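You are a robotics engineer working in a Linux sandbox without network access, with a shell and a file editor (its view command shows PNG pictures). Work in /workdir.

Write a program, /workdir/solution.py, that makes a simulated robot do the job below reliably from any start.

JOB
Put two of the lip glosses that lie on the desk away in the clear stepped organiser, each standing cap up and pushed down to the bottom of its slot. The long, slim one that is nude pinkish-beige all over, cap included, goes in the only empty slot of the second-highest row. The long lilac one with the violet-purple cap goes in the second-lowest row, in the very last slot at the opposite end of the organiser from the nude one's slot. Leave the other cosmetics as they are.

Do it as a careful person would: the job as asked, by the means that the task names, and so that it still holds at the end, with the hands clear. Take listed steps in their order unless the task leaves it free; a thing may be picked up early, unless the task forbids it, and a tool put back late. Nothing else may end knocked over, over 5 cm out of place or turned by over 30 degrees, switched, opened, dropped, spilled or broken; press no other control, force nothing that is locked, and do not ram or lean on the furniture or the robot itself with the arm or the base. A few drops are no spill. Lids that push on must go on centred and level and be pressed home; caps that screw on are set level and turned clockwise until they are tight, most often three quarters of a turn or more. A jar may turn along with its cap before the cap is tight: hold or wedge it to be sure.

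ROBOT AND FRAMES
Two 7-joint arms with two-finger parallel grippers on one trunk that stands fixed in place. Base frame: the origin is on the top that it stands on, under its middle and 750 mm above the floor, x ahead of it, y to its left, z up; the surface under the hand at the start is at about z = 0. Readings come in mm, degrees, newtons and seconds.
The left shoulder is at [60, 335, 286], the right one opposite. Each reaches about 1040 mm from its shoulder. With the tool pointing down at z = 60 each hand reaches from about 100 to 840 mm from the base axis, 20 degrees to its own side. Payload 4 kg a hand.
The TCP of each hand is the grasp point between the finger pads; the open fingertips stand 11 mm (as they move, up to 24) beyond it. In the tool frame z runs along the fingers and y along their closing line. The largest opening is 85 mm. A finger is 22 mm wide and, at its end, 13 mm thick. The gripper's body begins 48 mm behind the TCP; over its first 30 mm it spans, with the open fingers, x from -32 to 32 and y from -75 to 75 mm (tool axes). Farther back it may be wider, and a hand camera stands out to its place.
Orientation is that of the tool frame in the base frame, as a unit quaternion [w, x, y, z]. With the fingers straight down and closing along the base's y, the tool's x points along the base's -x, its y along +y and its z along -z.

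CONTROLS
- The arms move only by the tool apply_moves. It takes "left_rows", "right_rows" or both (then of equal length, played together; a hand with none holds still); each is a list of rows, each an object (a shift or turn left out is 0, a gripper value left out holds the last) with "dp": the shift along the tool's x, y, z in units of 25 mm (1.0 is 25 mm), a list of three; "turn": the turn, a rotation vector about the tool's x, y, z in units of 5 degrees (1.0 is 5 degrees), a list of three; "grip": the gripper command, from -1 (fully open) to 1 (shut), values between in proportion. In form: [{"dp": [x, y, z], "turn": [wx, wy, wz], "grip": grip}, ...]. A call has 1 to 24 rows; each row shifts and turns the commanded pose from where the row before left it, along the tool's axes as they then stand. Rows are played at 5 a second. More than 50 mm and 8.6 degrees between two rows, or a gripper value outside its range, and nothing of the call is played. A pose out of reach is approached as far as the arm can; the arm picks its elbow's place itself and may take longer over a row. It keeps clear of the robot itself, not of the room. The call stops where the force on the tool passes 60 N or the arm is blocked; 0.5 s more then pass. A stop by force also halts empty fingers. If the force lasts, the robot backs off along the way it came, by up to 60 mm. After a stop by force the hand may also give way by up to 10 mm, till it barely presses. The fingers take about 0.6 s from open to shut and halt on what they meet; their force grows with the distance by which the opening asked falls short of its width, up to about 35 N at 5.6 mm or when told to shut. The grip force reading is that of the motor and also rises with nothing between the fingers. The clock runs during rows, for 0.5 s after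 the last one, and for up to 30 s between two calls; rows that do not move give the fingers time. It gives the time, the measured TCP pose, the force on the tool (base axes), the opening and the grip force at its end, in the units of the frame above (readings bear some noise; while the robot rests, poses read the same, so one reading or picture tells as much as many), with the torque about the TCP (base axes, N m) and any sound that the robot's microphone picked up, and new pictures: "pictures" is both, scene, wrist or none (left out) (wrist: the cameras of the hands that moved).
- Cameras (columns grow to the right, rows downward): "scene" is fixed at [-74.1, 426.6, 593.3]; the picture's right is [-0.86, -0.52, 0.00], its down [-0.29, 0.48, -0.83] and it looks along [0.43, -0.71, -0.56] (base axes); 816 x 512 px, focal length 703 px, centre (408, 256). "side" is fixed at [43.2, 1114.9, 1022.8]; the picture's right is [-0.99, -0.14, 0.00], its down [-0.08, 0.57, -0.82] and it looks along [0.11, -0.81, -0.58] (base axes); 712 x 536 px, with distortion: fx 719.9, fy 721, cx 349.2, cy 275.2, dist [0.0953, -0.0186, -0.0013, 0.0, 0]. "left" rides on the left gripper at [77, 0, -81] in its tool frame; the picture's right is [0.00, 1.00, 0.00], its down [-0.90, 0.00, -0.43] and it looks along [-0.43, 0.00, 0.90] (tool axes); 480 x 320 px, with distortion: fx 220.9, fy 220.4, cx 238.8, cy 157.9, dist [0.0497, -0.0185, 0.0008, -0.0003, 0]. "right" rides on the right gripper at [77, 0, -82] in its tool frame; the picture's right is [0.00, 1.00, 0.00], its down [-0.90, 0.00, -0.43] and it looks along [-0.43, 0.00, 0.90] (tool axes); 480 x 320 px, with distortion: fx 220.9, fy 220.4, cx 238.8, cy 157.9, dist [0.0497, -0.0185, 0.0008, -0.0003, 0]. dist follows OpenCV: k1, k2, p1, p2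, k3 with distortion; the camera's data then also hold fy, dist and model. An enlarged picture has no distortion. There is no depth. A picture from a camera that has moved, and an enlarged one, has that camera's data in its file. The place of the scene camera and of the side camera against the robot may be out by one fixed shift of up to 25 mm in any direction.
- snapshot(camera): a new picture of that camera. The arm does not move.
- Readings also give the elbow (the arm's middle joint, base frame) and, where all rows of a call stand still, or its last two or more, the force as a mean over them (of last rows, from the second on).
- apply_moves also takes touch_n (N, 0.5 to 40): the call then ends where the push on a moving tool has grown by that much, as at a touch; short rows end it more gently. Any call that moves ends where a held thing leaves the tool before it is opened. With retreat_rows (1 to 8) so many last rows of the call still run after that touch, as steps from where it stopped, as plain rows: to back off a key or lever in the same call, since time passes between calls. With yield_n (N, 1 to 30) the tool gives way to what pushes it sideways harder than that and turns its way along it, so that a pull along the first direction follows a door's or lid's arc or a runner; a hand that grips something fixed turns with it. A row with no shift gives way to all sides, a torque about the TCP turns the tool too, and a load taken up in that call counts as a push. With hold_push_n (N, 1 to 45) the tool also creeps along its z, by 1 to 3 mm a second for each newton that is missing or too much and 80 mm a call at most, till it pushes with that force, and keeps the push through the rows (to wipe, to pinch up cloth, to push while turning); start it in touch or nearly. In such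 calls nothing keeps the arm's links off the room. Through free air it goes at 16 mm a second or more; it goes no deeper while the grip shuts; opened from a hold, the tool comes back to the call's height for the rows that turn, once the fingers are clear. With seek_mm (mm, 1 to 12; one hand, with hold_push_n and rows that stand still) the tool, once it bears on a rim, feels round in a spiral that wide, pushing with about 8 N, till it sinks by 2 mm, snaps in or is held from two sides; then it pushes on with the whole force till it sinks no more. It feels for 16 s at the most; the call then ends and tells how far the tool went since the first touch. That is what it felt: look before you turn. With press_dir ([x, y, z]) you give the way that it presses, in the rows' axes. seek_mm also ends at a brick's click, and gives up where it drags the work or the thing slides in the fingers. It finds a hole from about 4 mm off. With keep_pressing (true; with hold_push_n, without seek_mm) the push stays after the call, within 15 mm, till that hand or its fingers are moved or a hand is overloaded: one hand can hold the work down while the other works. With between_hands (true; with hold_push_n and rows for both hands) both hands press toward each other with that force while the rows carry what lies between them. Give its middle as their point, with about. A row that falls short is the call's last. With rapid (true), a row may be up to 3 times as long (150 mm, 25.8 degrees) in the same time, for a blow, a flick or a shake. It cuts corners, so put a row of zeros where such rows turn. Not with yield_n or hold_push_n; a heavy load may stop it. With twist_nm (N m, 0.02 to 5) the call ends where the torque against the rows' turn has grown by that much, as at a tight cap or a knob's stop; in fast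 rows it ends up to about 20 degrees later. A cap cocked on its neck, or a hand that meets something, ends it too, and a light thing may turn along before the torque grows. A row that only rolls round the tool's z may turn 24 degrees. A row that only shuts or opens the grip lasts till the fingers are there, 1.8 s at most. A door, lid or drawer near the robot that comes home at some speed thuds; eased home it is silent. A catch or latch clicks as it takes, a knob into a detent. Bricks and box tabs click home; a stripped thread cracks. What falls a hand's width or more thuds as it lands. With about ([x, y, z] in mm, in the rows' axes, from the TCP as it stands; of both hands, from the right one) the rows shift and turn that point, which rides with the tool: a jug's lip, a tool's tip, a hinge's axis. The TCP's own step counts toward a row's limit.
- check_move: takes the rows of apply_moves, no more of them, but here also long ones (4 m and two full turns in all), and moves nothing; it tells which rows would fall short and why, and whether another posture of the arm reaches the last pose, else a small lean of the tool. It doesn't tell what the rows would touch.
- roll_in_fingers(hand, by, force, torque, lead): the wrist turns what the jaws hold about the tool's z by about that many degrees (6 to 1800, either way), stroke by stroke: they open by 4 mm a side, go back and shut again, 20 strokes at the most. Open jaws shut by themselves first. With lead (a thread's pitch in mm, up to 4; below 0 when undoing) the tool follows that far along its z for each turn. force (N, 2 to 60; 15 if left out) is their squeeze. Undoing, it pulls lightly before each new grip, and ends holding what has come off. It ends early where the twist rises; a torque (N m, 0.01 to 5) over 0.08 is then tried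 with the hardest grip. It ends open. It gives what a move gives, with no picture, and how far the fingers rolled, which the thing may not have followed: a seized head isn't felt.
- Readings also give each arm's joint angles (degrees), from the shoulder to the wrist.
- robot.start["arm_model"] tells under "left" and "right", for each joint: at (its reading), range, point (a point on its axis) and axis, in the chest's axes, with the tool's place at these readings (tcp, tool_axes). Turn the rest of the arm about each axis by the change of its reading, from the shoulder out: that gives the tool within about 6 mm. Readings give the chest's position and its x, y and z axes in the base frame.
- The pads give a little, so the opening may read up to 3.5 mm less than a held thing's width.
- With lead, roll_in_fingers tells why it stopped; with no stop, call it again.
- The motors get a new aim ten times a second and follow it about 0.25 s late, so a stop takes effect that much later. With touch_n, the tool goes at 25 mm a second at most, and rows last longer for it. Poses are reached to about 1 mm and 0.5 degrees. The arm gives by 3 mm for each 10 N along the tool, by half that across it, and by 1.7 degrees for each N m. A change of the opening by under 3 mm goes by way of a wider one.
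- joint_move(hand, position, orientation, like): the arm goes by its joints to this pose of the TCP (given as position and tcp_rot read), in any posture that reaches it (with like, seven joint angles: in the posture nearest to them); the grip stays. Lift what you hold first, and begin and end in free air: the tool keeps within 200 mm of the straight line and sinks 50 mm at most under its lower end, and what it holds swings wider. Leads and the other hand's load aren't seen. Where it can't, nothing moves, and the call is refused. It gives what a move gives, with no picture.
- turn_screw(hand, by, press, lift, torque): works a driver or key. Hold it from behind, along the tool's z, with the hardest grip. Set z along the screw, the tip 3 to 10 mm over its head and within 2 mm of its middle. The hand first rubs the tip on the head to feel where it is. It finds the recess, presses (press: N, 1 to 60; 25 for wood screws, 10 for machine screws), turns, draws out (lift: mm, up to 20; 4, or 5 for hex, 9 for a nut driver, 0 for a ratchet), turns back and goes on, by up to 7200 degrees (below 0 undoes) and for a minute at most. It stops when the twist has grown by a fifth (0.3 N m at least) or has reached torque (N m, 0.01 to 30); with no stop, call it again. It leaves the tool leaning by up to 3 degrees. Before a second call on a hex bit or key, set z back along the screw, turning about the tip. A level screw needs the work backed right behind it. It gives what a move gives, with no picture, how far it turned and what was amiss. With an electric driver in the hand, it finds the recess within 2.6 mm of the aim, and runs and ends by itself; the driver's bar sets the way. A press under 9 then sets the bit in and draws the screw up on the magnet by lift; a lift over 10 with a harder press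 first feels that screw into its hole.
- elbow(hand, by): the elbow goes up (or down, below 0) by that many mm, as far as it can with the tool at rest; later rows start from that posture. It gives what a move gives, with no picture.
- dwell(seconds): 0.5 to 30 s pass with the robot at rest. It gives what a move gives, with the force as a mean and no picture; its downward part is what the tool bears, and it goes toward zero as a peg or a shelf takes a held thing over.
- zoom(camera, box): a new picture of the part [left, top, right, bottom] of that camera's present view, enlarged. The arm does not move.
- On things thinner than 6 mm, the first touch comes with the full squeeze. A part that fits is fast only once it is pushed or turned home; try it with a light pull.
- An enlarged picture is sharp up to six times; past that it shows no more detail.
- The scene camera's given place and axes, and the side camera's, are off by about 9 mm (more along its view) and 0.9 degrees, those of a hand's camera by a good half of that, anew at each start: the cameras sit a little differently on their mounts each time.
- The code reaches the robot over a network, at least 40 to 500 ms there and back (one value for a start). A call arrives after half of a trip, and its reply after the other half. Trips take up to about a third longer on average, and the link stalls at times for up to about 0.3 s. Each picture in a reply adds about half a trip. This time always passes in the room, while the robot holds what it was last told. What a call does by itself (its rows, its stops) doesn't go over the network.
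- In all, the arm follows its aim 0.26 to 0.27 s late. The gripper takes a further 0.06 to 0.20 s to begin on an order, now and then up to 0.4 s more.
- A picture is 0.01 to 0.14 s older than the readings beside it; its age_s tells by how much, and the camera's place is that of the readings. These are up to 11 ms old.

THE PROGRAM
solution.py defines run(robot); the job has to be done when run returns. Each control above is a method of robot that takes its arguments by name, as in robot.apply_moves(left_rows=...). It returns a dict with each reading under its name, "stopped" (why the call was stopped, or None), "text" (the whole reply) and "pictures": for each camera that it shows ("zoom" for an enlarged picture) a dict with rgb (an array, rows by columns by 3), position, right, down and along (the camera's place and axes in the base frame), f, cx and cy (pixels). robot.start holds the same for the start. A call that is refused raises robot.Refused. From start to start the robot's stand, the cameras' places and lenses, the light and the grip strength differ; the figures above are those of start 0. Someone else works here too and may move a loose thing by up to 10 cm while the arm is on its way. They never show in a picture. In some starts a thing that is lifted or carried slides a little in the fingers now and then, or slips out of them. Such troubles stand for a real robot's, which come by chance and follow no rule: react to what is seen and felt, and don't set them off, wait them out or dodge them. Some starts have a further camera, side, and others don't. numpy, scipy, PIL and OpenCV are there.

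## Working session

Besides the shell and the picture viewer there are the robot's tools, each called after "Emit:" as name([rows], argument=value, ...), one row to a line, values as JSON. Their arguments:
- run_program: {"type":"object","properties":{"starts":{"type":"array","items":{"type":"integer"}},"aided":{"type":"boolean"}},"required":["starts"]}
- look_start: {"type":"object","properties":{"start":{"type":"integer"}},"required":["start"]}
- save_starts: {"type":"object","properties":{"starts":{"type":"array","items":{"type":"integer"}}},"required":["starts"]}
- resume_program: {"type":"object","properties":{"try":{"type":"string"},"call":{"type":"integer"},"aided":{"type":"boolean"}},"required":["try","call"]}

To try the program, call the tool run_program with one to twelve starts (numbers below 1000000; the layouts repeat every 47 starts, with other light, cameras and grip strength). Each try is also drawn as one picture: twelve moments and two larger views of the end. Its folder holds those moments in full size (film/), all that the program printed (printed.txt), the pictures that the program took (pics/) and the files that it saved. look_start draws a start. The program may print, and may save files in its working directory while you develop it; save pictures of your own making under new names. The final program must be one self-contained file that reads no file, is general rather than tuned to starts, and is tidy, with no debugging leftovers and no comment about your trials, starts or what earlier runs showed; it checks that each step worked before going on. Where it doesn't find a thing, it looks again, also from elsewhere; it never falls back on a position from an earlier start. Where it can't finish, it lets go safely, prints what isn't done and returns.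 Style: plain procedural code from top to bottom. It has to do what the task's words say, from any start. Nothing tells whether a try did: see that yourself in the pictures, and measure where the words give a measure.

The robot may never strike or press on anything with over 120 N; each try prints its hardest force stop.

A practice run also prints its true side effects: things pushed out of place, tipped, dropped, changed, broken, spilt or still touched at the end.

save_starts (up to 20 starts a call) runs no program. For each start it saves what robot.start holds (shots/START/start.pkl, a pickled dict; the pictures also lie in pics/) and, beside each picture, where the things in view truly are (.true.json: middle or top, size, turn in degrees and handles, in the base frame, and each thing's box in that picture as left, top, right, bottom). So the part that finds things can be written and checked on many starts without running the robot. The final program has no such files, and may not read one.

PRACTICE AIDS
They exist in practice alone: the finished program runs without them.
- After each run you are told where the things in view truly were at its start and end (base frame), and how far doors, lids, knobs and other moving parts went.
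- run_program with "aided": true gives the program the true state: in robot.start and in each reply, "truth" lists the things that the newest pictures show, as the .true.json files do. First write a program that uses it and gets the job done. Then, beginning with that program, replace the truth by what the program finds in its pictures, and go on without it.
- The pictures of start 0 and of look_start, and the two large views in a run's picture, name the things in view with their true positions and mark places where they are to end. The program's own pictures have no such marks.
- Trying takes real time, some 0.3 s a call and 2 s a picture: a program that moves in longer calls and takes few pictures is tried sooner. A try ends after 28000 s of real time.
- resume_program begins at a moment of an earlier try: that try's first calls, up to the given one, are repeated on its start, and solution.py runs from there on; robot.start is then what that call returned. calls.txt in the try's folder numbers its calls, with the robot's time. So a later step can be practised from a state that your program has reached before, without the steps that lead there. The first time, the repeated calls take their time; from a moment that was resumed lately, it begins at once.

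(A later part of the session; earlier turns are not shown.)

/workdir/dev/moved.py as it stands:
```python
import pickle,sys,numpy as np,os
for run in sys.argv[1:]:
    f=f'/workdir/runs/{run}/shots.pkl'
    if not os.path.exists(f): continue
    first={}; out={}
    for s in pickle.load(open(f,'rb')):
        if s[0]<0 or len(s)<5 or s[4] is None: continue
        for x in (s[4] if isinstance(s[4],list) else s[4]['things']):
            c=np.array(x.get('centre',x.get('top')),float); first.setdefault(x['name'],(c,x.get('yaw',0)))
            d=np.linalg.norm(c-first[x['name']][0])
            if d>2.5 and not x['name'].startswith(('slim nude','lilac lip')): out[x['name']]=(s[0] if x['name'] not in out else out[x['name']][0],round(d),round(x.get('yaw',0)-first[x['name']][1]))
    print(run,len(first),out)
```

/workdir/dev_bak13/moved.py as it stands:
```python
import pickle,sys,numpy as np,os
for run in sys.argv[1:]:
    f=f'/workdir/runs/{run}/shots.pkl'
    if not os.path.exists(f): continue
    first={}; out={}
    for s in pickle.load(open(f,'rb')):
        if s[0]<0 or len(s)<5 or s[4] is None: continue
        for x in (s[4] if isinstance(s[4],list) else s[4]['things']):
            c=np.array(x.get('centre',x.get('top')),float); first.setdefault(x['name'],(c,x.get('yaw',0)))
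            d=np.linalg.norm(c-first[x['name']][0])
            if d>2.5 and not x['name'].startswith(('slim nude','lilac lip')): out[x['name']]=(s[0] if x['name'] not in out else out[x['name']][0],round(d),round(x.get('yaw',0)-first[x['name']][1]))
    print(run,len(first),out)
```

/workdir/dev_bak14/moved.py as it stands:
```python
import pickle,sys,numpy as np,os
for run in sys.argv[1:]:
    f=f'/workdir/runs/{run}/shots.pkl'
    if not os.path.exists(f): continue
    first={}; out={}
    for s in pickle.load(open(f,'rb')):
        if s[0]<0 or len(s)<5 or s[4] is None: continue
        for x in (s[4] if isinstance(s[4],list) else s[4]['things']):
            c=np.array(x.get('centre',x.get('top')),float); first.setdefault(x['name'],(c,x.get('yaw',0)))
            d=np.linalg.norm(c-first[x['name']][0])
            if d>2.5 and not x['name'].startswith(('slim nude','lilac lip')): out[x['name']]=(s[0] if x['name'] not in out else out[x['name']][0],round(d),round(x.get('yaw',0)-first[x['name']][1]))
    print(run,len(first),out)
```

Emit:
run_program(starts=[25,27,29,30,31,32,34,35,36,37,39,40], aided=true)

```text
start 25: the program ran to its end; ended at 378 s after 197 calls; force stops 0; side effects: none; picture: runs/017_start25/film.png
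truly, at the start (base frame, mm): slim nude lip gloss middle [364.0, 126.0, 7.0], turned -83.0 degrees; third row sixth slot top [402.0, -29.0, 16.0], turned -89.0 degrees; lilac lip gloss middle [266.0, 95.0, 8.0], turned -6.0 degrees; second row first slot top [375.0, 100.0, 8.0], turned -89.0 degrees; brick-red lip gloss wand middle [428.0, -30.0, 95.0], turned -90.0 degrees; pale pink basket left handle middle [569.0, -190.0, 79.0], turned to -0.0 degrees (shut 0.0, open 104.0); grey-blue glasses sleeve middle [594.0, -245.0, 122.0], turned -90.0 degrees; dove-topped lip gloss wand middle [428.0, -4.0, 93.0], turned -90.0 degrees; pink rosette lip gloss wand middle [427.0, 26.0, 102.0], turned -90.0 degrees; brick-red lip gloss middle [428.0, -30.0, 71.0], turned -90.0 degrees; small wire sunglasses middle [528.0, -231.0, 65.0], turned -90.0 degrees; pink pearl lip gloss wand middle [402.0, -5.0, 77.0], turned -90.0 degrees; dark teal lip gloss wand middle [427.0, 53.0, 103.0], turned -90.0 degrees; black-capped terracotta lip gloss wand middle [402.0, 19.0, 78.0], turned -90.0 degrees; blue tissue pack middle [556.0, -202.0, 35.0], turned -89.0 degrees; dove-topped lip gloss middle [428.0, -3.0, 65.0], turned -90.0 degrees
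truly, at the end (base frame, mm): slim nude lip gloss middle [401.0, -29.0, 58.0], turned -177.0 degrees; third row sixth slot top [402.0, -29.0, 16.0], turned -89.0 degrees; lilac lip gloss middle [375.0, 100.0, 44.0], turned 166.0 degrees; second row first slot top [375.0, 100.0, 8.0], turned -89.0 degrees; sweet tub lid middle [451.0, -429.0, 109.0], turned -128.0 degrees; green-capped pen cap middle [552.0, 442.0, 123.0], turned -59.0 degrees; grey-capped pen cap middle [556.0, 426.0, 119.0], turned -59.0 degrees; lilac highlighter pen cap middle [570.0, 415.0, 123.0], turned -58.0 degrees; mint pen cap middle [566.0, 471.0, 130.0], turned -59.0 degrees; grey-blue click pen button middle [598.0, 477.0, 168.0], slid to -0.0 (shut 0.0, open 5.0); red sweet tub middle [451.0, -429.0, 56.0], turned -128.0 degrees; cream jar lid middle [298.0, -423.0, 50.0], turned -115.0 degrees; white and lime pen button middle [614.0, 463.0, 166.0], slid to -0.0 (shut 0.0, open 5.0); short black pen cap middle [581.0, 475.0, 123.0], turned -58.0 degrees; gold pen cap middle [618.0, 446.0, 148.0], turned -59.0 degrees; powder compact lid middle [400.0, -366.0, 25.0], turned to 0.1 degrees (shut 0.0, open 100.0)
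truly, parts that move: pale pink basket left handle turns from 0 (shut) to 104 (open) degrees: -0 at the start, -0 to -0 on the way, -0 at the end; powder compact lid turns from 0 (shut) to 100 (open) degrees: 0.1 at the start, 0.1 to 0.1 on the way, 0.1 at the end; white and lime pen button slides from 0 (shut) to 5 (open) mm: -0 at the start, -0 to -0 on the way, -0 at the end; grey-blue click pen button slides from 0 (shut) to 5 (open) mm: -0 at the start, -0 to -0 on the way, -0 at the end
Setback with the nude gloss: it slipped out of the fingers
The nude gloss stands in its slot.
The lilac gloss stands in its slot.

start 27: the program ran to its end; ended at 370 s after 179 calls; force stops 0; side effects: none; picture: runs/017_start27/film.png
truly, at the start (base frame, mm): slim nude lip gloss middle [364.0, 26.0, 7.0], turned -83.0 degrees; third row sixth slot top [402.0, -129.0, 16.0], turned -89.0 degrees; lilac lip gloss middle [266.0, -5.0, 8.0], turned -6.0 degrees; second row first slot top [375.0, 0.0, 8.0], turned -89.0 degrees; brick-red lip gloss wand middle [428.0, -130.0, 95.0], turned -90.0 degrees; beige square lip gloss wand middle [427.0, 0.0, 103.0], turned -90.0 degrees; dove-topped lip gloss wand middle [428.0, -104.0, 93.0], turned -90.0 degrees; pale pink basket left handle middle [569.0, -290.0, 79.0], turned to -0.0 degrees (shut 0.0, open 104.0); pink rosette lip gloss wand middle [427.0, -74.0, 102.0], turned -90.0 degrees; plum lip gloss wand middle [427.0, -22.0, 103.0], turned -90.0 degrees; grey-blue glasses sleeve middle [593.0, -345.0, 122.0], turned -90.0 degrees; square dusty pink lip gloss wand middle [401.0, -1.0, 79.0], turned -90.0 degrees; pink pearl lip gloss wand middle [402.0, -105.0, 77.0], turned -90.0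 degrees; brick-red lip gloss middle [428.0, -130.0, 71.0], turned -90.0 degrees; small wire sunglasses middle [528.0, -331.0, 65.0], turned -90.0 degrees; dark teal lip gloss wand middle [427.0, -47.0, 103.0], turned -90.0 degrees
truly, at the end (base frame, mm): slim nude lip gloss middle [403.0, -130.0, 58.0], turned -180.0 degrees; third row sixth slot top [402.0, -129.0, 16.0], turned -89.0 degrees; lilac lip gloss middle [376.0, 0.0, 44.0], turned 158.0 degrees; second row first slot top [375.0, 0.0, 8.0], turned -89.0 degrees; sweet tub lid middle [451.0, -530.0, 109.0], turned -128.0 degrees; mint pen cap middle [566.0, 371.0, 130.0], turned -59.0 degrees; green-capped pen cap middle [552.0, 342.0, 123.0], turned -59.0 degrees; grey-capped pen cap middle [557.0, 326.0, 119.0], turned -59.0 degrees; black sunglasses middle [548.0, -381.0, 94.0], turned -98.0 degrees; short black pen cap middle [581.0, 375.0, 123.0], turned -58.0 degrees; lilac highlighter pen cap middle [570.0, 315.0, 123.0], turned -58.0 degrees; grey-blue glasses sleeve middle [593.0, -345.0, 122.0], turned -90.0 degrees; gold pen cap middle [618.0, 346.0, 148.0], turned -59.0 degrees; small wire sunglasses middle [528.0, -331.0, 65.0], turned -90.0 degrees; black gel pen cap middle [615.0, 330.0, 138.0], turned -59.0 degrees; powder compact lid middle [400.0, -466.0, 25.0], turned to 0.1 degrees (shut 0.0, open 100.0)
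truly, parts that move: pale pink basket left handle turns from 0 (shut) to 104 (open) degrees: -0 at the start, -0 to -0 on the way, -0 at the end; powder compact lid turns from 0 (shut) to 100 (open) degrees: 0.1 at the start, 0.1 to 0.1 on the way, 0.1 at the end; pale pink basket right handle turns from 0 (shut) to 104 (open) degrees: -0 at the start, -0 to -0 on the way, -0 at the end
The nude gloss stands in its slot.
The lilac gloss stands in its slot.

start 29: the program ran to its end; ended at 319 s after 173 calls; force stops 0; side effects: none; picture: runs/017_start29/film.png
truly, at the start (base frame, mm): slim nude lip gloss middle [364.0, 76.0, 7.0], turned -83.0 degrees; third row sixth slot top [402.0, -79.0, 16.0], turned -89.0 degrees; lilac lip gloss middle [266.0, 45.0, 8.0], turned -6.0 degrees; second row first slot top [375.0, 50.0, 8.0], turned -89.0 degrees; brick-red lip gloss wand middle [428.0, -80.0, 95.0], turned -90.0 degrees; lilac highlighter pen cap middle [570.0, 365.0, 123.0], turned -58.0 degrees; grey-capped pen cap middle [556.0, 376.0, 119.0], turned -59.0 degrees; dove-topped lip gloss wand middle [428.0, -54.0, 93.0], turned -90.0 degrees; pink rosette lip gloss wand middle [427.0, -24.0, 102.0], turned -90.0 degrees; pink pearl lip gloss wand middle [402.0, -55.0, 77.0], turned -90.0 degrees; green-capped pen cap middle [552.0, 392.0, 123.0], turned -59.0 degrees; brick-red lip gloss middle [428.0, -80.0, 71.0], turned -90.0 degrees; black-capped terracotta lip gloss wand middle [402.0, -31.0, 78.0], turned -90.0 degrees; beige square lip gloss wand middle [427.0, 50.0, 103.0], turned -90.0 degrees; dark teal lip gloss wand middle [427.0, 3.0, 103.0], turned -90.0 degrees; pink spotted pen middle [601.0, 368.0,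 92.0], turned -59.0 degrees
truly, at the end (base frame, mm): slim nude lip gloss middle [403.0, -79.0, 58.0], turned -178.0 degrees; third row sixth slot top [402.0, -79.0, 16.0], turned -89.0 degrees; lilac lip gloss middle [377.0, 51.0, 44.0], turned 129.0 degrees; second row first slot top [375.0, 50.0, 8.0], turned -89.0 degrees; sweet tub lid middle [451.0, -479.0, 109.0], turned -128.0 degrees; green-capped pen cap middle [552.0, 392.0, 123.0], turned -59.0 degrees; mint pen cap middle [566.0, 421.0, 130.0], turned -59.0 degrees; grey-capped pen cap middle [556.0, 376.0, 119.0], turned -59.0 degrees; grey-blue click pen button middle [598.0, 427.0, 168.0], slid to -0.0 (shut 0.0, open 5.0); lilac highlighter pen cap middle [570.0, 365.0, 123.0], turned -58.0 degrees; short black pen cap middle [581.0, 425.0, 123.0], turned -58.0 degrees; white and lime pen button middle [614.0, 413.0, 166.0], slid to -0.0 (shut 0.0, open 5.0); black sunglasses middle [548.0, -331.0, 94.0], turned -98.0 degrees; gold pen cap middle [618.0, 396.0, 148.0], turned -59.0 degrees; cream jar lid middle [298.0, -473.0, 50.0], turned -115.0 degrees; red sweet tub middle [451.0, -479.0, 56.0], turned -128.0 degrees
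truly, parts that move: white and lime pen button slides from 0 (shut) to 5 (open) mm: -0 at the start, -0 to -0 on the way, -0 at the end; grey-blue click pen button slides from 0 (shut) to 5 (open) mm: -0 at the start, -0 to -0 on the way, -0 at the end; powder compact lid turns from 0 (shut) to 100 (open) degrees: 0.1 at the start, 0.1 to 0.1 on the way, 0.1 at the end
The nude gloss stands in its slot.
The lilac gloss stands in its slot.

start 30: the program ran to its end; ended at 469 s after 237 calls; force stops 0; side effects: none; picture: runs/017_start30/film.png
truly, at the start (base frame, mm): slim nude lip gloss middle [364.0, 26.0, 7.0], turned -83.0 degrees; third row sixth slot top [402.0, -129.0, 16.0], turned -89.0 degrees; lilac lip gloss middle [266.0, -5.0, 8.0], turned -6.0 degrees; second row first slot top [375.0, 0.0, 8.0], turned -89.0 degrees; beige square lip gloss wand middle [427.0, 0.0, 103.0], turned -90.0 degrees; plum lip gloss wand middle [427.0, -22.0, 103.0], turned -90.0 degrees; grey-blue glasses sleeve middle [593.0, -345.0, 122.0], turned -90.0 degrees; square dusty pink lip gloss wand middle [401.0, -1.0, 79.0], turned -90.0 degrees; black sunglasses middle [548.0, -381.0, 94.0], turned -98.0 degrees; dark teal lip gloss wand middle [427.0, -47.0, 103.0], turned -90.0 degrees; brick-red lip gloss wand middle [428.0, -130.0, 95.0], turned -90.0 degrees; pale pink basket left handle middle [569.0, -290.0, 79.0], turned to -0.0 degrees (shut 0.0, open 104.0); small wire sunglasses middle [528.0, -331.0, 65.0], turned -90.0 degrees; square mauve-pink lip gloss wand middle [401.0, -27.0, 78.0], turned -90.0 degrees; pink rosette lip gloss wand middle [427.0, -74.0, 102.0], turned -90.0 degrees; beige square lip gloss middle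 [427.0, 0.0, 74.0], turned -90.0 degrees
truly, at the end (base frame, mm): slim nude lip gloss middle [403.0, -129.0, 58.0], turned -180.0 degrees; third row sixth slot top [402.0, -129.0, 16.0], turned -89.0 degrees; lilac lip gloss middle [377.0, 0.0, 44.0], turned 161.0 degrees; second row first slot top [375.0, 0.0, 8.0], turned -89.0 degrees; sweet tub lid middle [451.0, -530.0, 109.0], turned -128.0 degrees; mint pen cap middle [566.0, 371.0, 130.0], turned -59.0 degrees; green-capped pen cap middle [552.0, 342.0, 123.0], turned -59.0 degrees; grey-blue click pen button middle [598.0, 376.0, 168.0], slid to -0.0 (shut 0.0, open 5.0); grey-capped pen cap middle [557.0, 326.0, 119.0], turned -59.0 degrees; black sunglasses middle [548.0, -381.0, 94.0], turned -98.0 degrees; short black pen cap middle [581.0, 375.0, 123.0], turned -58.0 degrees; lilac highlighter pen cap middle [570.0, 315.0, 123.0], turned -58.0 degrees; white and lime pen button middle [614.0, 363.0, 166.0], slid to -0.0 (shut 0.0, open 5.0); gold pen cap middle [618.0, 346.0, 148.0], turned -59.0 degrees; grey-blue glasses sleeve middle [593.0, -345.0, 122.0], turned -90.0 degrees; small wire sunglasses middle [528.0, -331.0, 65.0], turned -90.0 degrees
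truly, parts that move: pale pink basket left handle turns from 0 (shut) to 104 (open) degrees: -0 at the start, -0 to -0 on the way, -0 at the end; powder compact lid turns from 0 (shut) to 100 (open) degrees: 0.1 at the start, 0.1 to 0.1 on the way, 0.1 at the end; grey-blue click pen button slides from 0 (shut) to 5 (open) mm: -0 at the start, -0 to -0 on the way, -0 at the end; white and lime pen button slides from 0 (shut) to 5 (open) mm: -0 at the start, -0 to -0 on the way, -0 at the end
Setback with the nude gloss: it slipped out of the fingers
The nude gloss stands in its slot.
Setback with the lilac gloss: it slipped out of the fingers
Setback with the lilac gloss: it slipped out of the fingers
The lilac gloss stands in its slot.

start 31: the program ran to its end; ended at 390 s after 177 calls; force stops 0; side effects: none; picture: runs/017_start31/film.png
truly, at the start (base frame, mm): slim nude lip gloss middle [364.0, 126.0, 7.0], turned -83.0 degrees; third row sixth slot top [402.0, -29.0, 16.0], turned -89.0 degrees; lilac lip gloss middle [266.0, 95.0, 8.0], turned -6.0 degrees; second row first slot top [375.0, 100.0, 8.0], turned -89.0 degrees; lilac highlighter pen cap middle [570.0, 415.0, 123.0], turned -58.0 degrees; green-capped pen cap middle [552.0, 442.0, 123.0], turned -59.0 degrees; grey-capped pen cap middle [557.0, 426.0, 119.0], turned -59.0 degrees; grey-blue click pen button middle [598.0, 476.0, 168.0], slid to -0.0 (shut 0.0, open 5.0); white and lime pen button middle [614.0, 463.0, 166.0], slid to -0.0 (shut 0.0, open 5.0); mint pen cap middle [566.0, 471.0, 130.0], turned -59.0 degrees; gold pen cap middle [618.0, 446.0, 148.0], turned -59.0 degrees; black gel pen cap middle [615.0, 430.0, 138.0], turned -59.0 degrees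; short black pen cap middle [582.0, 475.0, 123.0], turned -58.0 degrees; brick-red lip gloss wand middle [428.0, -30.0, 95.0], turned -90.0 degrees; pink spotted pen middle [601.0, 418.0, 92.0], turned -59.0 degrees; white ballpoint pen middle [586.0, 414.0, 74.0], turned -58.0 degrees
truly, at the end (base frame, mm): slim nude lip gloss middle [401.0, -30.0, 58.0], turned -179.0 degrees; third row sixth slot top [402.0, -29.0, 16.0], turned -89.0 degrees; lilac lip gloss middle [374.0, 99.0, 44.0], turned 159.0 degrees; second row first slot top [375.0, 100.0, 8.0], turned -89.0 degrees; sweet tub lid middle [451.0, -430.0, 109.0], turned -128.0 degrees; green-capped pen cap middle [552.0, 442.0, 123.0], turned -59.0 degrees; grey-capped pen cap middle [557.0, 426.0, 119.0], turned -59.0 degrees; lilac highlighter pen cap middle [570.0, 415.0, 123.0], turned -58.0 degrees; mint pen cap middle [566.0, 471.0, 130.0], turned -59.0 degrees; grey-blue click pen button middle [598.0, 476.0, 168.0], slid to -0.0 (shut 0.0, open 5.0); red sweet tub middle [451.0, -430.0, 56.0], turned -128.0 degrees; cream jar lid middle [298.0, -423.0, 50.0], turned -115.0 degrees; white and lime pen button middle [614.0, 463.0, 166.0], slid to -0.0 (shut 0.0, open 5.0); short black pen cap middle [582.0, 475.0, 123.0], turned -58.0 degrees; powder compact lid middle [400.0, -366.0, 25.0], turned to 0.1 degrees (shut 0.0, open 100.0); gold pen cap middle [618.0, 446.0, 148.0], turned -59.0 degrees
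truly, parts that move: grey-blue click pen button slides from 0 (shut) to 5 (open) mm: -0 at the start, -0 to -0 on the way, -0 at the end; white and lime pen button slides from 0 (shut) to 5 (open) mm: -0 at the start, -0 to -0 on the way, -0 at the end; powder compact lid turns from 0 (shut) to 100 (open) degrees: 0.1 at the start, 0.1 to 0.1 on the way, 0.1 at the end
The nude gloss stands in its slot.
The lilac gloss stands in its slot.

start 32: the program ran to its end; ended at 578 s after 298 calls; force stops 0; side effects: none; picture: runs/017_start32/film.png
truly, at the start (base frame, mm): slim nude lip gloss middle [364.0, 76.0, 7.0], turned -83.0 degrees; third row sixth slot top [402.0, -79.0, 16.0], turned -89.0 degrees; lilac lip gloss middle [266.0, 45.0, 8.0], turned -6.0 degrees; second row first slot top [375.0, 50.0, 8.0], turned -89.0 degrees; brick-red lip gloss wand middle [428.0, -80.0, 95.0], turned -90.0 degrees; pink rosette lip gloss wand middle [427.0, -24.0, 102.0], turned -90.0 degrees; beige square lip gloss wand middle [427.0, 50.0, 103.0], turned -90.0 degrees; dove-topped lip gloss wand middle [428.0, -54.0, 93.0], turned -90.0 degrees; pink pearl lip gloss wand middle [402.0, -55.0, 77.0], turned -90.0 degrees; plum lip gloss wand middle [427.0, 28.0, 103.0], turned -90.0 degrees; dark teal lip gloss wand middle [427.0, 3.0, 103.0], turned -90.0 degrees; black-capped terracotta lip gloss wand middle [402.0, -31.0, 78.0], turned -90.0 degrees; square dusty pink lip gloss wand middle [401.0, 49.0, 79.0], turned -90.0 degrees; brick-red lip gloss middle [428.0, -80.0, 71.0], turned -90.0 degrees; black-capped rosewood lip gloss wand middle [401.0, -5.0, 78.0], turned -90.0 degrees; square mauve-pink lip gloss wand middle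 [401.0, 24.0, 78.0], turned -90.0 degrees
truly, at the end (base frame, mm): slim nude lip gloss middle [402.0, -80.0, 58.0], turned -178.0 degrees; third row sixth slot top [402.0, -79.0, 16.0], turned -89.0 degrees; lilac lip gloss middle [374.0, 51.0, 44.0], turned 69.0 degrees; second row first slot top [375.0, 50.0, 8.0], turned -89.0 degrees; sweet tub lid middle [451.0, -479.0, 109.0], turned -128.0 degrees; green-capped pen cap middle [552.0, 392.0, 123.0], turned -59.0 degrees; mint pen cap middle [566.0, 421.0, 130.0], turned -59.0 degrees; grey-capped pen cap middle [556.0, 376.0, 119.0], turned -59.0 degrees; lilac highlighter pen cap middle [570.0, 365.0, 123.0], turned -58.0 degrees; short black pen cap middle [581.0, 425.0, 123.0], turned -58.0 degrees; black sunglasses middle [548.0, -331.0, 94.0], turned -98.0 degrees; gold pen cap middle [618.0, 396.0, 148.0], turned -59.0 degrees; red sweet tub middle [451.0, -479.0, 56.0], turned -128.0 degrees; black gel pen cap middle [615.0, 380.0, 138.0], turned -59.0 degrees; cream jar lid middle [298.0, -473.0, 50.0], turned -115.0 degrees; powder compact lid middle [400.0, -416.0, 25.0], turned to 0.1 degrees (shut 0.0, open 100.0)
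truly, parts that move: powder compact lid turns from 0 (shut) to 100 (open) degrees: 0.1 at the start, 0.1 to 0.1 on the way, 0.1 at the end
The nude gloss stands in its slot.
Setback with the lilac gloss: it slipped out of the fingers
Setback with the lilac gloss: it slipped out of the fingers
Setback with the lilac gloss: it slipped out of the fingers
Setback with the lilac gloss: it has shifted too far in the fingers
Setback with the lilac gloss: it slipped out of the fingers
The lilac gloss stands in its slot.

start 34: the program ran to its end; ended at 411 s after 201 calls; force stops 0; side effects: none; picture: runs/017_start34/film.png
truly, at the start (base frame, mm): slim nude lip gloss middle [364.0, 76.0, 7.0], turned -83.0 degrees; third row sixth slot top [402.0, -79.0, 16.0], turned -89.0 degrees; lilac lip gloss middle [266.0, 45.0, 8.0], turned -6.0 degrees; second row first slot top [375.0, 50.0, 8.0], turned -89.0 degrees; grey-blue glasses sleeve middle [594.0, -295.0, 122.0], turned -90.0 degrees; pale pink basket left handle middle [569.0, -240.0, 79.0], turned to -0.0 degrees (shut 0.0, open 104.0); brick-red lip gloss wand middle [428.0, -80.0, 95.0], turned -90.0 degrees; small wire sunglasses middle [528.0, -281.0, 65.0], turned -90.0 degrees; black sunglasses middle [548.0, -331.0, 94.0], turned -98.0 degrees; lilac highlighter pen cap middle [570.0, 365.0, 123.0], turned -58.0 degrees; grey-capped pen cap middle [556.0, 376.0, 119.0], turned -59.0 degrees; dove-topped lip gloss wand middle [428.0, -54.0, 93.0], turned -90.0 degrees; green-capped pen cap middle [552.0, 392.0, 123.0], turned -59.0 degrees; blue tissue pack middle [556.0, -252.0, 35.0], turned -89.0 degrees; pink rosette lip gloss wand middle [427.0, -24.0, 102.0],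 turned -90.0 degrees; brick-red lip gloss middle [428.0, -80.0, 71.0], turned -90.0 degrees
truly, at the end (base frame, mm): slim nude lip gloss middle [402.0, -79.0, 58.0], turned -177.0 degrees; third row sixth slot top [402.0, -79.0, 16.0], turned -89.0 degrees; lilac lip gloss middle [375.0, 50.0, 44.0], turned 157.0 degrees; second row first slot top [375.0, 50.0, 8.0], turned -89.0 degrees; sweet tub lid middle [451.0, -479.0, 109.0], turned -128.0 degrees; green-capped pen cap middle [552.0, 392.0, 123.0], turned -59.0 degrees; mint pen cap middle [566.0, 421.0, 130.0], turned -59.0 degrees; grey-capped pen cap middle [556.0, 376.0, 119.0], turned -59.0 degrees; grey-blue click pen button middle [598.0, 427.0, 168.0], slid to -0.0 (shut 0.0, open 5.0); lilac highlighter pen cap middle [570.0, 365.0, 123.0], turned -58.0 degrees; short black pen cap middle [581.0, 425.0, 123.0], turned -58.0 degrees; black sunglasses middle [548.0, -331.0, 94.0], turned -98.0 degrees; red sweet tub middle [451.0, -479.0, 56.0], turned -128.0 degrees; cream jar lid middle [298.0, -473.0, 50.0], turned -115.0 degrees; gold pen cap middle [618.0, 396.0, 148.0], turned -59.0 degrees; powder compact lid middle [400.0, -416.0, 25.0], turned to 0.1 degrees (shut 0.0, open 100.0)
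truly, parts that move: pale pink basket left handle turns from 0 (shut) to 104 (open) degrees: -0 at the start, -0 to -0 on the way, -0 at the end; grey-blue click pen button slides from 0 (shut) to 5 (open) mm: -0 at the start, -0 to -0 on the way, -0 at the end; powder compact lid turns from 0 (shut) to 100 (open) degrees: 0.1 at the start, 0.1 to 0.1 on the way, 0.1 at the end
The nude gloss stands in its slot.
Setback with the lilac gloss: a finger came down on something
The lilac gloss stands in its slot.

start 35: the program ran to its end; ended at 354 s after 174 calls; force stops 0; side effects: none; picture: runs/017_start35/film.png
truly, at the start (base frame, mm): slim nude lip gloss middle [364.0, 126.0, 7.0], turned -83.0 degrees; third row sixth slot top [402.0, -29.0, 16.0], turned -89.0 degrees; lilac lip gloss middle [266.0, 95.0, 8.0], turned -6.0 degrees; second row first slot top [375.0, 100.0, 8.0], turned -89.0 degrees; brick-red lip gloss wand middle [428.0, -30.0, 95.0], turned -90.0 degrees; pink rosette lip gloss wand middle [427.0, 26.0, 102.0], turned -90.0 degrees; dove-topped lip gloss wand middle [428.0, -4.0, 93.0], turned -90.0 degrees; pink pearl lip gloss wand middle [402.0, -5.0, 77.0], turned -90.0 degrees; dark teal lip gloss wand middle [427.0, 53.0, 103.0], turned -90.0 degrees; black-capped terracotta lip gloss wand middle [402.0, 19.0, 78.0], turned -90.0 degrees; brick-red lip gloss middle [428.0, -30.0, 71.0], turned -90.0 degrees; plum lip gloss wand middle [427.0, 78.0, 103.0], turned -90.0 degrees; black-capped rosewood lip gloss wand middle [401.0, 45.0, 78.0], turned -90.0 degrees; dove-topped lip gloss middle [428.0, -3.0, 65.0], turned -90.0 degrees; lilac highlighter pen cap middle [570.0, 415.0, 123.0], turned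 -58.0 degrees; pink rosette lip gloss middle [429.0, 26.0, 75.0], turned -90.0 degrees
truly, at the end (base frame, mm): slim nude lip gloss middle [403.0, -30.0, 58.0], turned -179.0 degrees; third row sixth slot top [402.0, -29.0, 16.0], turned -89.0 degrees; lilac lip gloss middle [374.0, 100.0, 44.0], turned 158.0 degrees; second row first slot top [375.0, 100.0, 8.0], turned -89.0 degrees; sweet tub lid middle [451.0, -429.0, 109.0], turned -128.0 degrees; green-capped pen cap middle [552.0, 442.0, 123.0], turned -59.0 degrees; grey-capped pen cap middle [556.0, 426.0, 119.0], turned -59.0 degrees; lilac highlighter pen cap middle [570.0, 415.0, 123.0], turned -58.0 degrees; mint pen cap middle [566.0, 471.0, 130.0], turned -59.0 degrees; red sweet tub middle [451.0, -429.0, 56.0], turned -128.0 degrees; cream jar lid middle [298.0, -423.0, 50.0], turned -115.0 degrees; short black pen cap middle [581.0, 475.0, 123.0], turned -58.0 degrees; powder compact lid middle [400.0, -366.0, 25.0], turned to 0.1 degrees (shut 0.0, open 100.0); black sunglasses middle [548.0, -281.0, 94.0], turned -98.0 degrees; grey-blue basket right handle middle [566.0, -451.0, 79.0], turned to -0.0 degrees (shut 0.0, open 104.0); pale green bead box middle [572.0, -426.0, 79.0], turned -92.0 degrees
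truly, parts that move: powder compact lid turns from 0 (shut) to 100 (open) degrees: 0.1 at the start, 0.1 to 0.1 on the way, 0.1 at the end; grey-blue basket right handle turns from 0 (shut) to 104 (open) degrees: -0 at the start, -0 to -0 on the way, -0 at the end
The nude gloss stands in its slot.
The lilac gloss stands in its slot.

start 36: the program ran to its end; ended at 600 s after 306 calls; force stops 0; side effects: none; picture: runs/017_start36/film.png
truly, at the start (base frame, mm): slim nude lip gloss middle [364.0, 76.0, 7.0], turned -83.0 degrees; third row sixth slot top [402.0, -79.0, 16.0], turned -89.0 degrees; lilac lip gloss middle [266.0, 45.0, 8.0], turned -6.0 degrees; second row first slot top [375.0, 50.0, 8.0], turned -89.0 degrees; lilac highlighter pen cap middle [570.0, 365.0, 123.0], turned -58.0 degrees; grey-capped pen cap middle [557.0, 376.0, 119.0], turned -59.0 degrees; green-capped pen cap middle [552.0, 392.0, 123.0], turned -59.0 degrees; grey-blue click pen button middle [598.0, 426.0, 168.0], slid to -0.0 (shut 0.0, open 5.0); black gel pen cap middle [615.0, 380.0, 138.0], turned -59.0 degrees; gold pen cap middle [618.0, 396.0, 148.0], turned -59.0 degrees; mint pen cap middle [566.0, 421.0, 130.0], turned -59.0 degrees; brick-red lip gloss wand middle [428.0, -80.0, 95.0], turned -90.0 degrees; short black pen cap middle [581.0, 425.0, 123.0], turned -58.0 degrees; pink spotted pen middle [601.0, 368.0, 92.0], turned -59.0 degrees; pink rosette lip gloss wand middle [427.0, -24.0, 102.0], turned -90.0 degrees; white ballpoint pen middle [586.0, 364.0, 74.0], turned -58.0 degrees
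truly, at the end (base frame, mm): slim nude lip gloss middle [402.0, -78.0, 58.0], turned -177.0 degrees; third row sixth slot top [402.0, -79.0, 16.0], turned -89.0 degrees; lilac lip gloss middle [372.0, 277.0, 8.0], turned -47.0 degrees; second row first slot top [375.0, 50.0, 8.0], turned -89.0 degrees; sweet tub lid middle [451.0, -480.0, 109.0], turned -128.0 degrees; green-capped pen cap middle [552.0, 392.0, 123.0], turned -59.0 degrees; mint pen cap middle [566.0, 421.0, 130.0], turned -59.0 degrees; grey-capped pen cap middle [557.0, 376.0, 119.0], turned -59.0 degrees; grey-blue click pen button middle [598.0, 426.0, 168.0], slid to -0.0 (shut 0.0, open 5.0); lilac highlighter pen cap middle [570.0, 365.0, 123.0], turned -58.0 degrees; short black pen cap middle [581.0, 425.0, 123.0], turned -58.0 degrees; black sunglasses middle [548.0, -331.0, 94.0], turned -98.0 degrees; red sweet tub middle [451.0, -480.0, 56.0], turned -128.0 degrees; gold pen cap middle [618.0, 396.0, 148.0], turned -59.0 degrees; cream jar lid middle [298.0, -473.0, 50.0], turned -115.0 degrees; powder compact lid middle [400.0, -416.0, 25.0], turned to 0.1 degrees (shut 0.0, open 100.0)
truly, parts that move: grey-blue click pen button slides from 0 (shut) to 5 (open) mm: -0 at the start, -0 to -0 on the way, -0 at the end; powder compact lid turns from 0 (shut) to 100 (open) degrees: 0.1 at the start, 0.1 to 0.1 on the way, 0.1 at the end; grey-blue basket left handle turns from 0 (shut) to 104 (open) degrees: -0 at the start, -0 to -0 on the way, -0 at the end; powder compact catch slides from 0 (shut) to 2 (open) mm: -0 at the start, -0 to -0 on the way, -0 at the end
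The nude gloss stands in its slot.
Setback with the lilac gloss: it slipped out of the fingers
Setback with the lilac gloss: a finger came down on something
Setback with the lilac gloss: a finger came down on something
Setback with the lilac gloss: a finger came down on something
Setback with the lilac gloss: it has shifted too far in the fingers
Setback with the lilac gloss: the left hand fell short of its aim
Setback with the lilac gloss: the left hand fell short of its aim
Setback with the lilac gloss: the left hand fell short of its aim
Setback with the lilac gloss: the left hand fell short of its aim
Setback with the lilac gloss: it slipped out of the fingers
Not done: the lilac gloss is not in its slot.

start 37: the program ran to its end; ended at 386 s after 200 calls; force stops 0; side effects: none; picture: runs/017_start37/film.png
truly, at the start (base frame, mm): slim nude lip gloss middle [364.0, 126.0, 7.0], turned -83.0 degrees; third row sixth slot top [402.0, -29.0, 16.0], turned -89.0 degrees; lilac lip gloss middle [266.0, 95.0, 8.0], turned -6.0 degrees; second row first slot top [375.0, 100.0, 8.0], turned -89.0 degrees; brick-red lip gloss wand middle [428.0, -30.0, 95.0], turned -90.0 degrees; pink rosette lip gloss wand middle [427.0, 26.0, 102.0], turned -90.0 degrees; dove-topped lip gloss wand middle [428.0, -4.0, 93.0], turned -90.0 degrees; dark teal lip gloss wand middle [427.0, 53.0, 103.0], turned -90.0 degrees; pink pearl lip gloss wand middle [402.0, -5.0, 77.0], turned -90.0 degrees; black-capped terracotta lip gloss wand middle [402.0, 19.0, 78.0], turned -90.0 degrees; plum lip gloss wand middle [427.0, 78.0, 103.0], turned -90.0 degrees; black-capped rosewood lip gloss wand middle [401.0, 45.0, 78.0], turned -90.0 degrees;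 brick-red lip gloss middle [428.0, -30.0, 71.0], turned -90.0 degrees; beige square lip gloss wand middle [427.0, 100.0, 103.0], turned -90.0 degrees; pink rosette lip gloss middle [429.0, 26.0, 75.0], turned -90.0 degrees; dove-topped lip gloss middle [428.0, -3.0, 65.0], turned -90.0 degrees
truly, at the end (base frame, mm): slim nude lip gloss middle [402.0, -29.0, 58.0], turned 180.0 degrees; third row sixth slot top [402.0, -29.0, 16.0], turned -89.0 degrees; lilac lip gloss middle [375.0, 99.0, 44.0], turned 110.0 degrees; second row first slot top [375.0, 100.0, 8.0], turned -89.0 degrees; sweet tub lid middle [451.0, -430.0, 109.0], turned -128.0 degrees; green-capped pen cap middle [552.0, 442.0, 123.0], turned -59.0 degrees; grey-capped pen cap middle [557.0, 426.0, 119.0], turned -59.0 degrees; lilac highlighter pen cap middle [570.0, 415.0, 123.0], turned -58.0 degrees; mint pen cap middle [566.0, 471.0, 130.0], turned -59.0 degrees; grey-blue click pen button middle [598.0, 476.0, 168.0], slid to -0.0 (shut 0.0, open 5.0); red sweet tub middle [451.0, -430.0, 56.0], turned -128.0 degrees; cream jar lid middle [298.0, -423.0, 50.0], turned -115.0 degrees; short black pen cap middle [582.0, 475.0, 123.0], turned -58.0 degrees; gold pen cap middle [618.0, 446.0, 148.0], turned -59.0 degrees; powder compact lid middle [400.0, -366.0, 25.0], turned to 0.1 degrees (shut 0.0, open 100.0); black sunglasses middle [548.0, -281.0, 94.0], turned -98.0 degrees
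truly, parts that move: grey-blue click pen button slides from 0 (shut) to 5 (open) mm: -0 at the start, -0 to -0 on the way, -0 at the end; powder compact lid turns from 0 (shut) to 100 (open) degrees: 0.1 at the start, 0.1 to 0.1 on the way, 0.1 at the end
The nude gloss stands in its slot.
Setback with the lilac gloss: it slipped out of the fingers
The lilac gloss stands in its slot.

start 39: the program ran to its end; ended at 374 s after 199 calls; force stops 0; side effects: none; picture: runs/017_start39/film.png
truly, at the start (base frame, mm): slim nude lip gloss middle [364.0, 126.0, 7.0], turned -83.0 degrees; third row sixth slot top [402.0, -29.0, 16.0], turned -89.0 degrees; lilac lip gloss middle [266.0, 95.0, 8.0], turned -6.0 degrees; second row first slot top [375.0, 100.0, 8.0], turned -89.0 degrees; brick-red lip gloss wand middle [428.0, -30.0, 95.0], turned -90.0 degrees; lilac highlighter pen cap middle [570.0, 415.0, 123.0], turned -58.0 degrees; green-capped pen cap middle [552.0, 442.0, 123.0], turned -59.0 degrees; pink rosette lip gloss wand middle [427.0, 26.0, 102.0], turned -90.0 degrees; dove-topped lip gloss wand middle [428.0, -4.0, 93.0], turned -90.0 degrees; mint pen cap middle [566.0, 471.0, 130.0], turned -59.0 degrees; pink pearl lip gloss wand middle [402.0, -5.0, 77.0], turned -90.0 degrees; gold pen cap middle [618.0, 446.0, 148.0], turned -59.0 degrees; pink spotted pen middle [601.0, 418.0, 92.0], turned -59.0 degrees; beige square lip gloss wand middle [427.0, 100.0, 103.0], turned -90.0 degrees; dark teal lip gloss wand middle [427.0, 53.0, 103.0], turned -90.0 degrees; white ballpoint pen middle [586.0, 415.0, 74.0], turned -58.0 degrees
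truly, at the end (base frame, mm): slim nude lip gloss middle [401.0, -29.0, 58.0], turned 179.0 degrees; third row sixth slot top [402.0, -29.0, 16.0], turned -89.0 degrees; lilac lip gloss middle [375.0, 101.0, 44.0], turned 135.0 degrees; second row first slot top [375.0, 100.0, 8.0], turned -89.0 degrees; sweet tub lid middle [451.0, -429.0, 109.0], turned -128.0 degrees; green-capped pen cap middle [552.0, 442.0, 123.0], turned -59.0 degrees; grey-capped pen cap middle [556.0, 426.0, 119.0], turned -59.0 degrees; lilac highlighter pen cap middle [570.0, 415.0, 123.0], turned -58.0 degrees; mint pen cap middle [566.0, 471.0, 130.0], turned -59.0 degrees; red sweet tub middle [451.0, -429.0, 56.0], turned -128.0 degrees; cream jar lid middle [298.0, -423.0, 50.0], turned -115.0 degrees; short black pen cap middle [581.0, 475.0, 123.0], turned -58.0 degrees; gold pen cap middle [618.0, 446.0, 148.0], turned -59.0 degrees; powder compact lid middle [400.0, -366.0, 25.0], turned to 0.1 degrees (shut 0.0, open 100.0); black sunglasses middle [548.0, -281.0, 94.0], turned -98.0 degrees; grey-blue basket right handle middle [566.0, -451.0, 79.0], turned to -0.0 degrees (shut 0.0, open 104.0)
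truly, parts that move: powder compact lid turns from 0 (shut) to 100 (open) degrees: 0.1 at the start, 0.1 to 0.1 on the way, 0.1 at the end; grey-blue basket right handle turns from 0 (shut) to 104 (open) degrees: -0 at the start, -0 to -0 on the way, -0 at the end
Setback with the nude gloss: it slipped out of the fingers
The nude gloss stands in its slot.
Setback with the lilac gloss: it slipped out of the fingers
The lilac gloss stands in its slot.

start 40: the program ran to its end; ended at 367 s after 175 calls; force stops 0; side effects: none; picture: runs/017_start40/film.png
truly, at the start (base frame, mm): slim nude lip gloss middle [364.0, 76.0, 7.0], turned -83.0 degrees; third row sixth slot top [402.0, -79.0, 16.0], turned -89.0 degrees; lilac lip gloss middle [266.0, 45.0, 8.0], turned -6.0 degrees; second row first slot top [375.0, 50.0, 8.0], turned -89.0 degrees; brick-red lip gloss wand middle [428.0, -80.0, 95.0], turned -90.0 degrees; pink rosette lip gloss wand middle [427.0, -24.0, 102.0], turned -90.0 degrees; dove-topped lip gloss wand middle [428.0, -54.0, 93.0], turned -90.0 degrees; dark teal lip gloss wand middle [427.0, 3.0, 103.0], turned -90.0 degrees; pink pearl lip gloss wand middle [402.0, -55.0, 77.0], turned -90.0 degrees; lilac highlighter pen cap middle [570.0, 365.0, 123.0], turned -58.0 degrees; grey-capped pen cap middle [556.0, 376.0, 119.0], turned -59.0 degrees; black-capped terracotta lip gloss wand middle [402.0, -31.0, 78.0], turned -90.0 degrees; green-capped pen cap middle [552.0, 392.0, 123.0], turned -59.0 degrees; plum lip gloss wand middle [427.0, 28.0, 103.0], turned -90.0 degrees; black-capped rosewood lip gloss wand middle [401.0, -5.0, 78.0], turned -90.0 degrees; brick-red lip gloss middle [428.0, -80.0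, 71.0], turned -90.0 degrees
truly, at the end (base frame, mm): slim nude lip gloss middle [403.0, -79.0, 58.0], turned 177.0 degrees; third row sixth slot top [402.0, -79.0, 16.0], turned -89.0 degrees; lilac lip gloss middle [374.0, 51.0, 44.0], turned 158.0 degrees; second row first slot top [375.0, 50.0, 8.0], turned -89.0 degrees; sweet tub lid middle [451.0, -479.0, 109.0], turned -128.0 degrees; green-capped pen cap middle [552.0, 392.0, 123.0], turned -59.0 degrees; mint pen cap middle [566.0, 421.0, 130.0], turned -59.0 degrees; grey-capped pen cap middle [556.0, 376.0, 119.0], turned -59.0 degrees; lilac highlighter pen cap middle [570.0, 365.0, 123.0], turned -58.0 degrees; short black pen cap middle [581.0, 425.0, 123.0], turned -58.0 degrees; black sunglasses middle [548.0, -331.0, 94.0], turned -98.0 degrees; gold pen cap middle [618.0, 396.0, 148.0], turned -59.0 degrees; red sweet tub middle [451.0, -479.0, 56.0], turned -128.0 degrees; black gel pen cap middle [615.0, 380.0, 138.0], turned -59.0 degrees; cream jar lid middle [298.0, -473.0, 50.0], turned -115.0 degrees; powder compact lid middle [400.0, -416.0, 25.0], turned to 0.1 degrees (shut 0.0, open 100.0)
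truly, parts that move: powder compact lid turns from 0 (shut) to 100 (open) degrees: 0.1 at the start, 0.1 to 0.1 on the way, 0.1 at the end
The nude gloss stands in its slot.
The lilac gloss stands in its slot.
```

```bash
cd /workdir; python3 dev/moved.py $(ls runs | grep ^017) | cut -c1-400; python3 dev/events.py 017_start36 017_start32 017_start34 | grep -v "tilt 6[0-9].0->4\|tilt \(90\|89\).0->6"; grep -h "choose_grip\|fell short" runs/017_start36/log.txt | cut -c1-130
```

```text
017_start25 53 {}
017_start27 52 {}
017_start29 52 {}
017_start30 54 {}
017_start31 54 {}
017_start32 54 {}
017_start34 53 {}
017_start35 52 {}
017_start36 56 {'coral lip gloss wand': (238, 4, -3)}
017_start37 55 {}
017_start39 46 {}
017_start40 52 {}
== 017_start36
  115 l li LOST 1.6s after grip at [268 32 26], hand now [269 32 60], thing [271 42 8] y-6.0 t89.0
   ! 115 it slipped out of the fingers
   ! 142 a finger came down on something
   ! 168 a finger came down on something
   ! 195 a finger came down on something
  244 l li slid 6.4s after grip: dist 18->47 tilt 89.0->126.0 hand [382 301 112] w14.7
   ! 251 it has shifted too far in the fingers
  254 l li slid 24.4s after grip: dist 47->48 tilt 126.0->151.0 hand [354 272 130] w14.7
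  258 l li slid 29.0s after grip: dist 48->48 tilt 151.0->144.0 hand [352 257 129] w14.7
  259 l li slid 32.9s after grip: dist 48->49 tilt 144.0->114.0 hand [342 237 102] w14.7
  260 l li slid 36.5s after grip: dist 49->49 tilt 114.0->111.0 hand [343 238 47] w14.7
  294 l li LOST 1.6s after grip at [371 268 26], hand now [369 267 61], thing [372 277 8] y-47.0 t89.0
   ! 294 it slipped out of the fingers
== 017_start32
  133 l li LOST 2.0s after grip at [365 279 25], hand now [366 279 59], thing [367 269 8] y-88.0 t89.0
   ! 133 it slipped out of the fingers
  161 l li LOST 2.1s after grip at [364 270 26], hand now [363 270 61], thing [358 206 8] y78.0 t89.0
   ! 161 it slipped out of the fingers
  162 li moved [358 206 8]->[357 201 8] y78.0 t89.0 hand l [363 270 61]
  190 l li LOST 1.6s after grip at [352 202 25], hand now [352 202 59], thing [366 192 8] y91.0 t89.0
   ! 190 it slipped out of the fingers
  220 l li slid 6.0s after grip: dist 18->69 tilt 89.0->4.0 hand [380 296 111] w18.4
   ! 227 it has shifted too far in the fingers
  230 l li LOST 22.2s after grip at [363 192 26], hand now [411 299 100], thing [391 259 8] y99.0 t89.0
  272 r li slid 5.7s after grip: dist 65->68 tilt 46.0->1.0 hand [361 126 156] w18.2
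== 017_start34
   ! 114 a finger came down on something
 30   53.0    > choose_grip = ((-2.00, 2.46, 0, 0), 0) [1.7s]
 49   92.5    > choose_grip = ((55.00, 179.95, 0, 0), True) [1.0s]
105  195.8    > choose_grip = ((23.00, 84.74, -1.80, 0), 0) [0.6s]
133  247.2    > choose_grip = ((33.00, 87.99, 0, 0), 0) [0.8s]
159  294.7    > choose_grip = ((27.00, 259.98, 0, 0), True) [0.7s]
186  354.8    > choose_grip = ((39.00, 88.07, 0, 0), 0) [1.7s]
212  403.7    > choose_grip = ((45.00, 87.87, 1.80, 0), 0) [1.3s]
232  445.5    > choose_grip = ((31.00, 179.82, 0, 0), True) [0.7s]
255  492.6   ! lay_down SETBACK the left hand fell short of its aim
256  493.7   ! lay_down SETBACK the left hand fell short of its aim
257  494.9   ! lay_down SETBACK the left hand fell short of its aim
258  496.4   ! lay_down SETBACK the left hand fell short of its aim
284  552.7    > choose_grip = ((31.00, 226.12, 0, 0), True) [0.7s]
```

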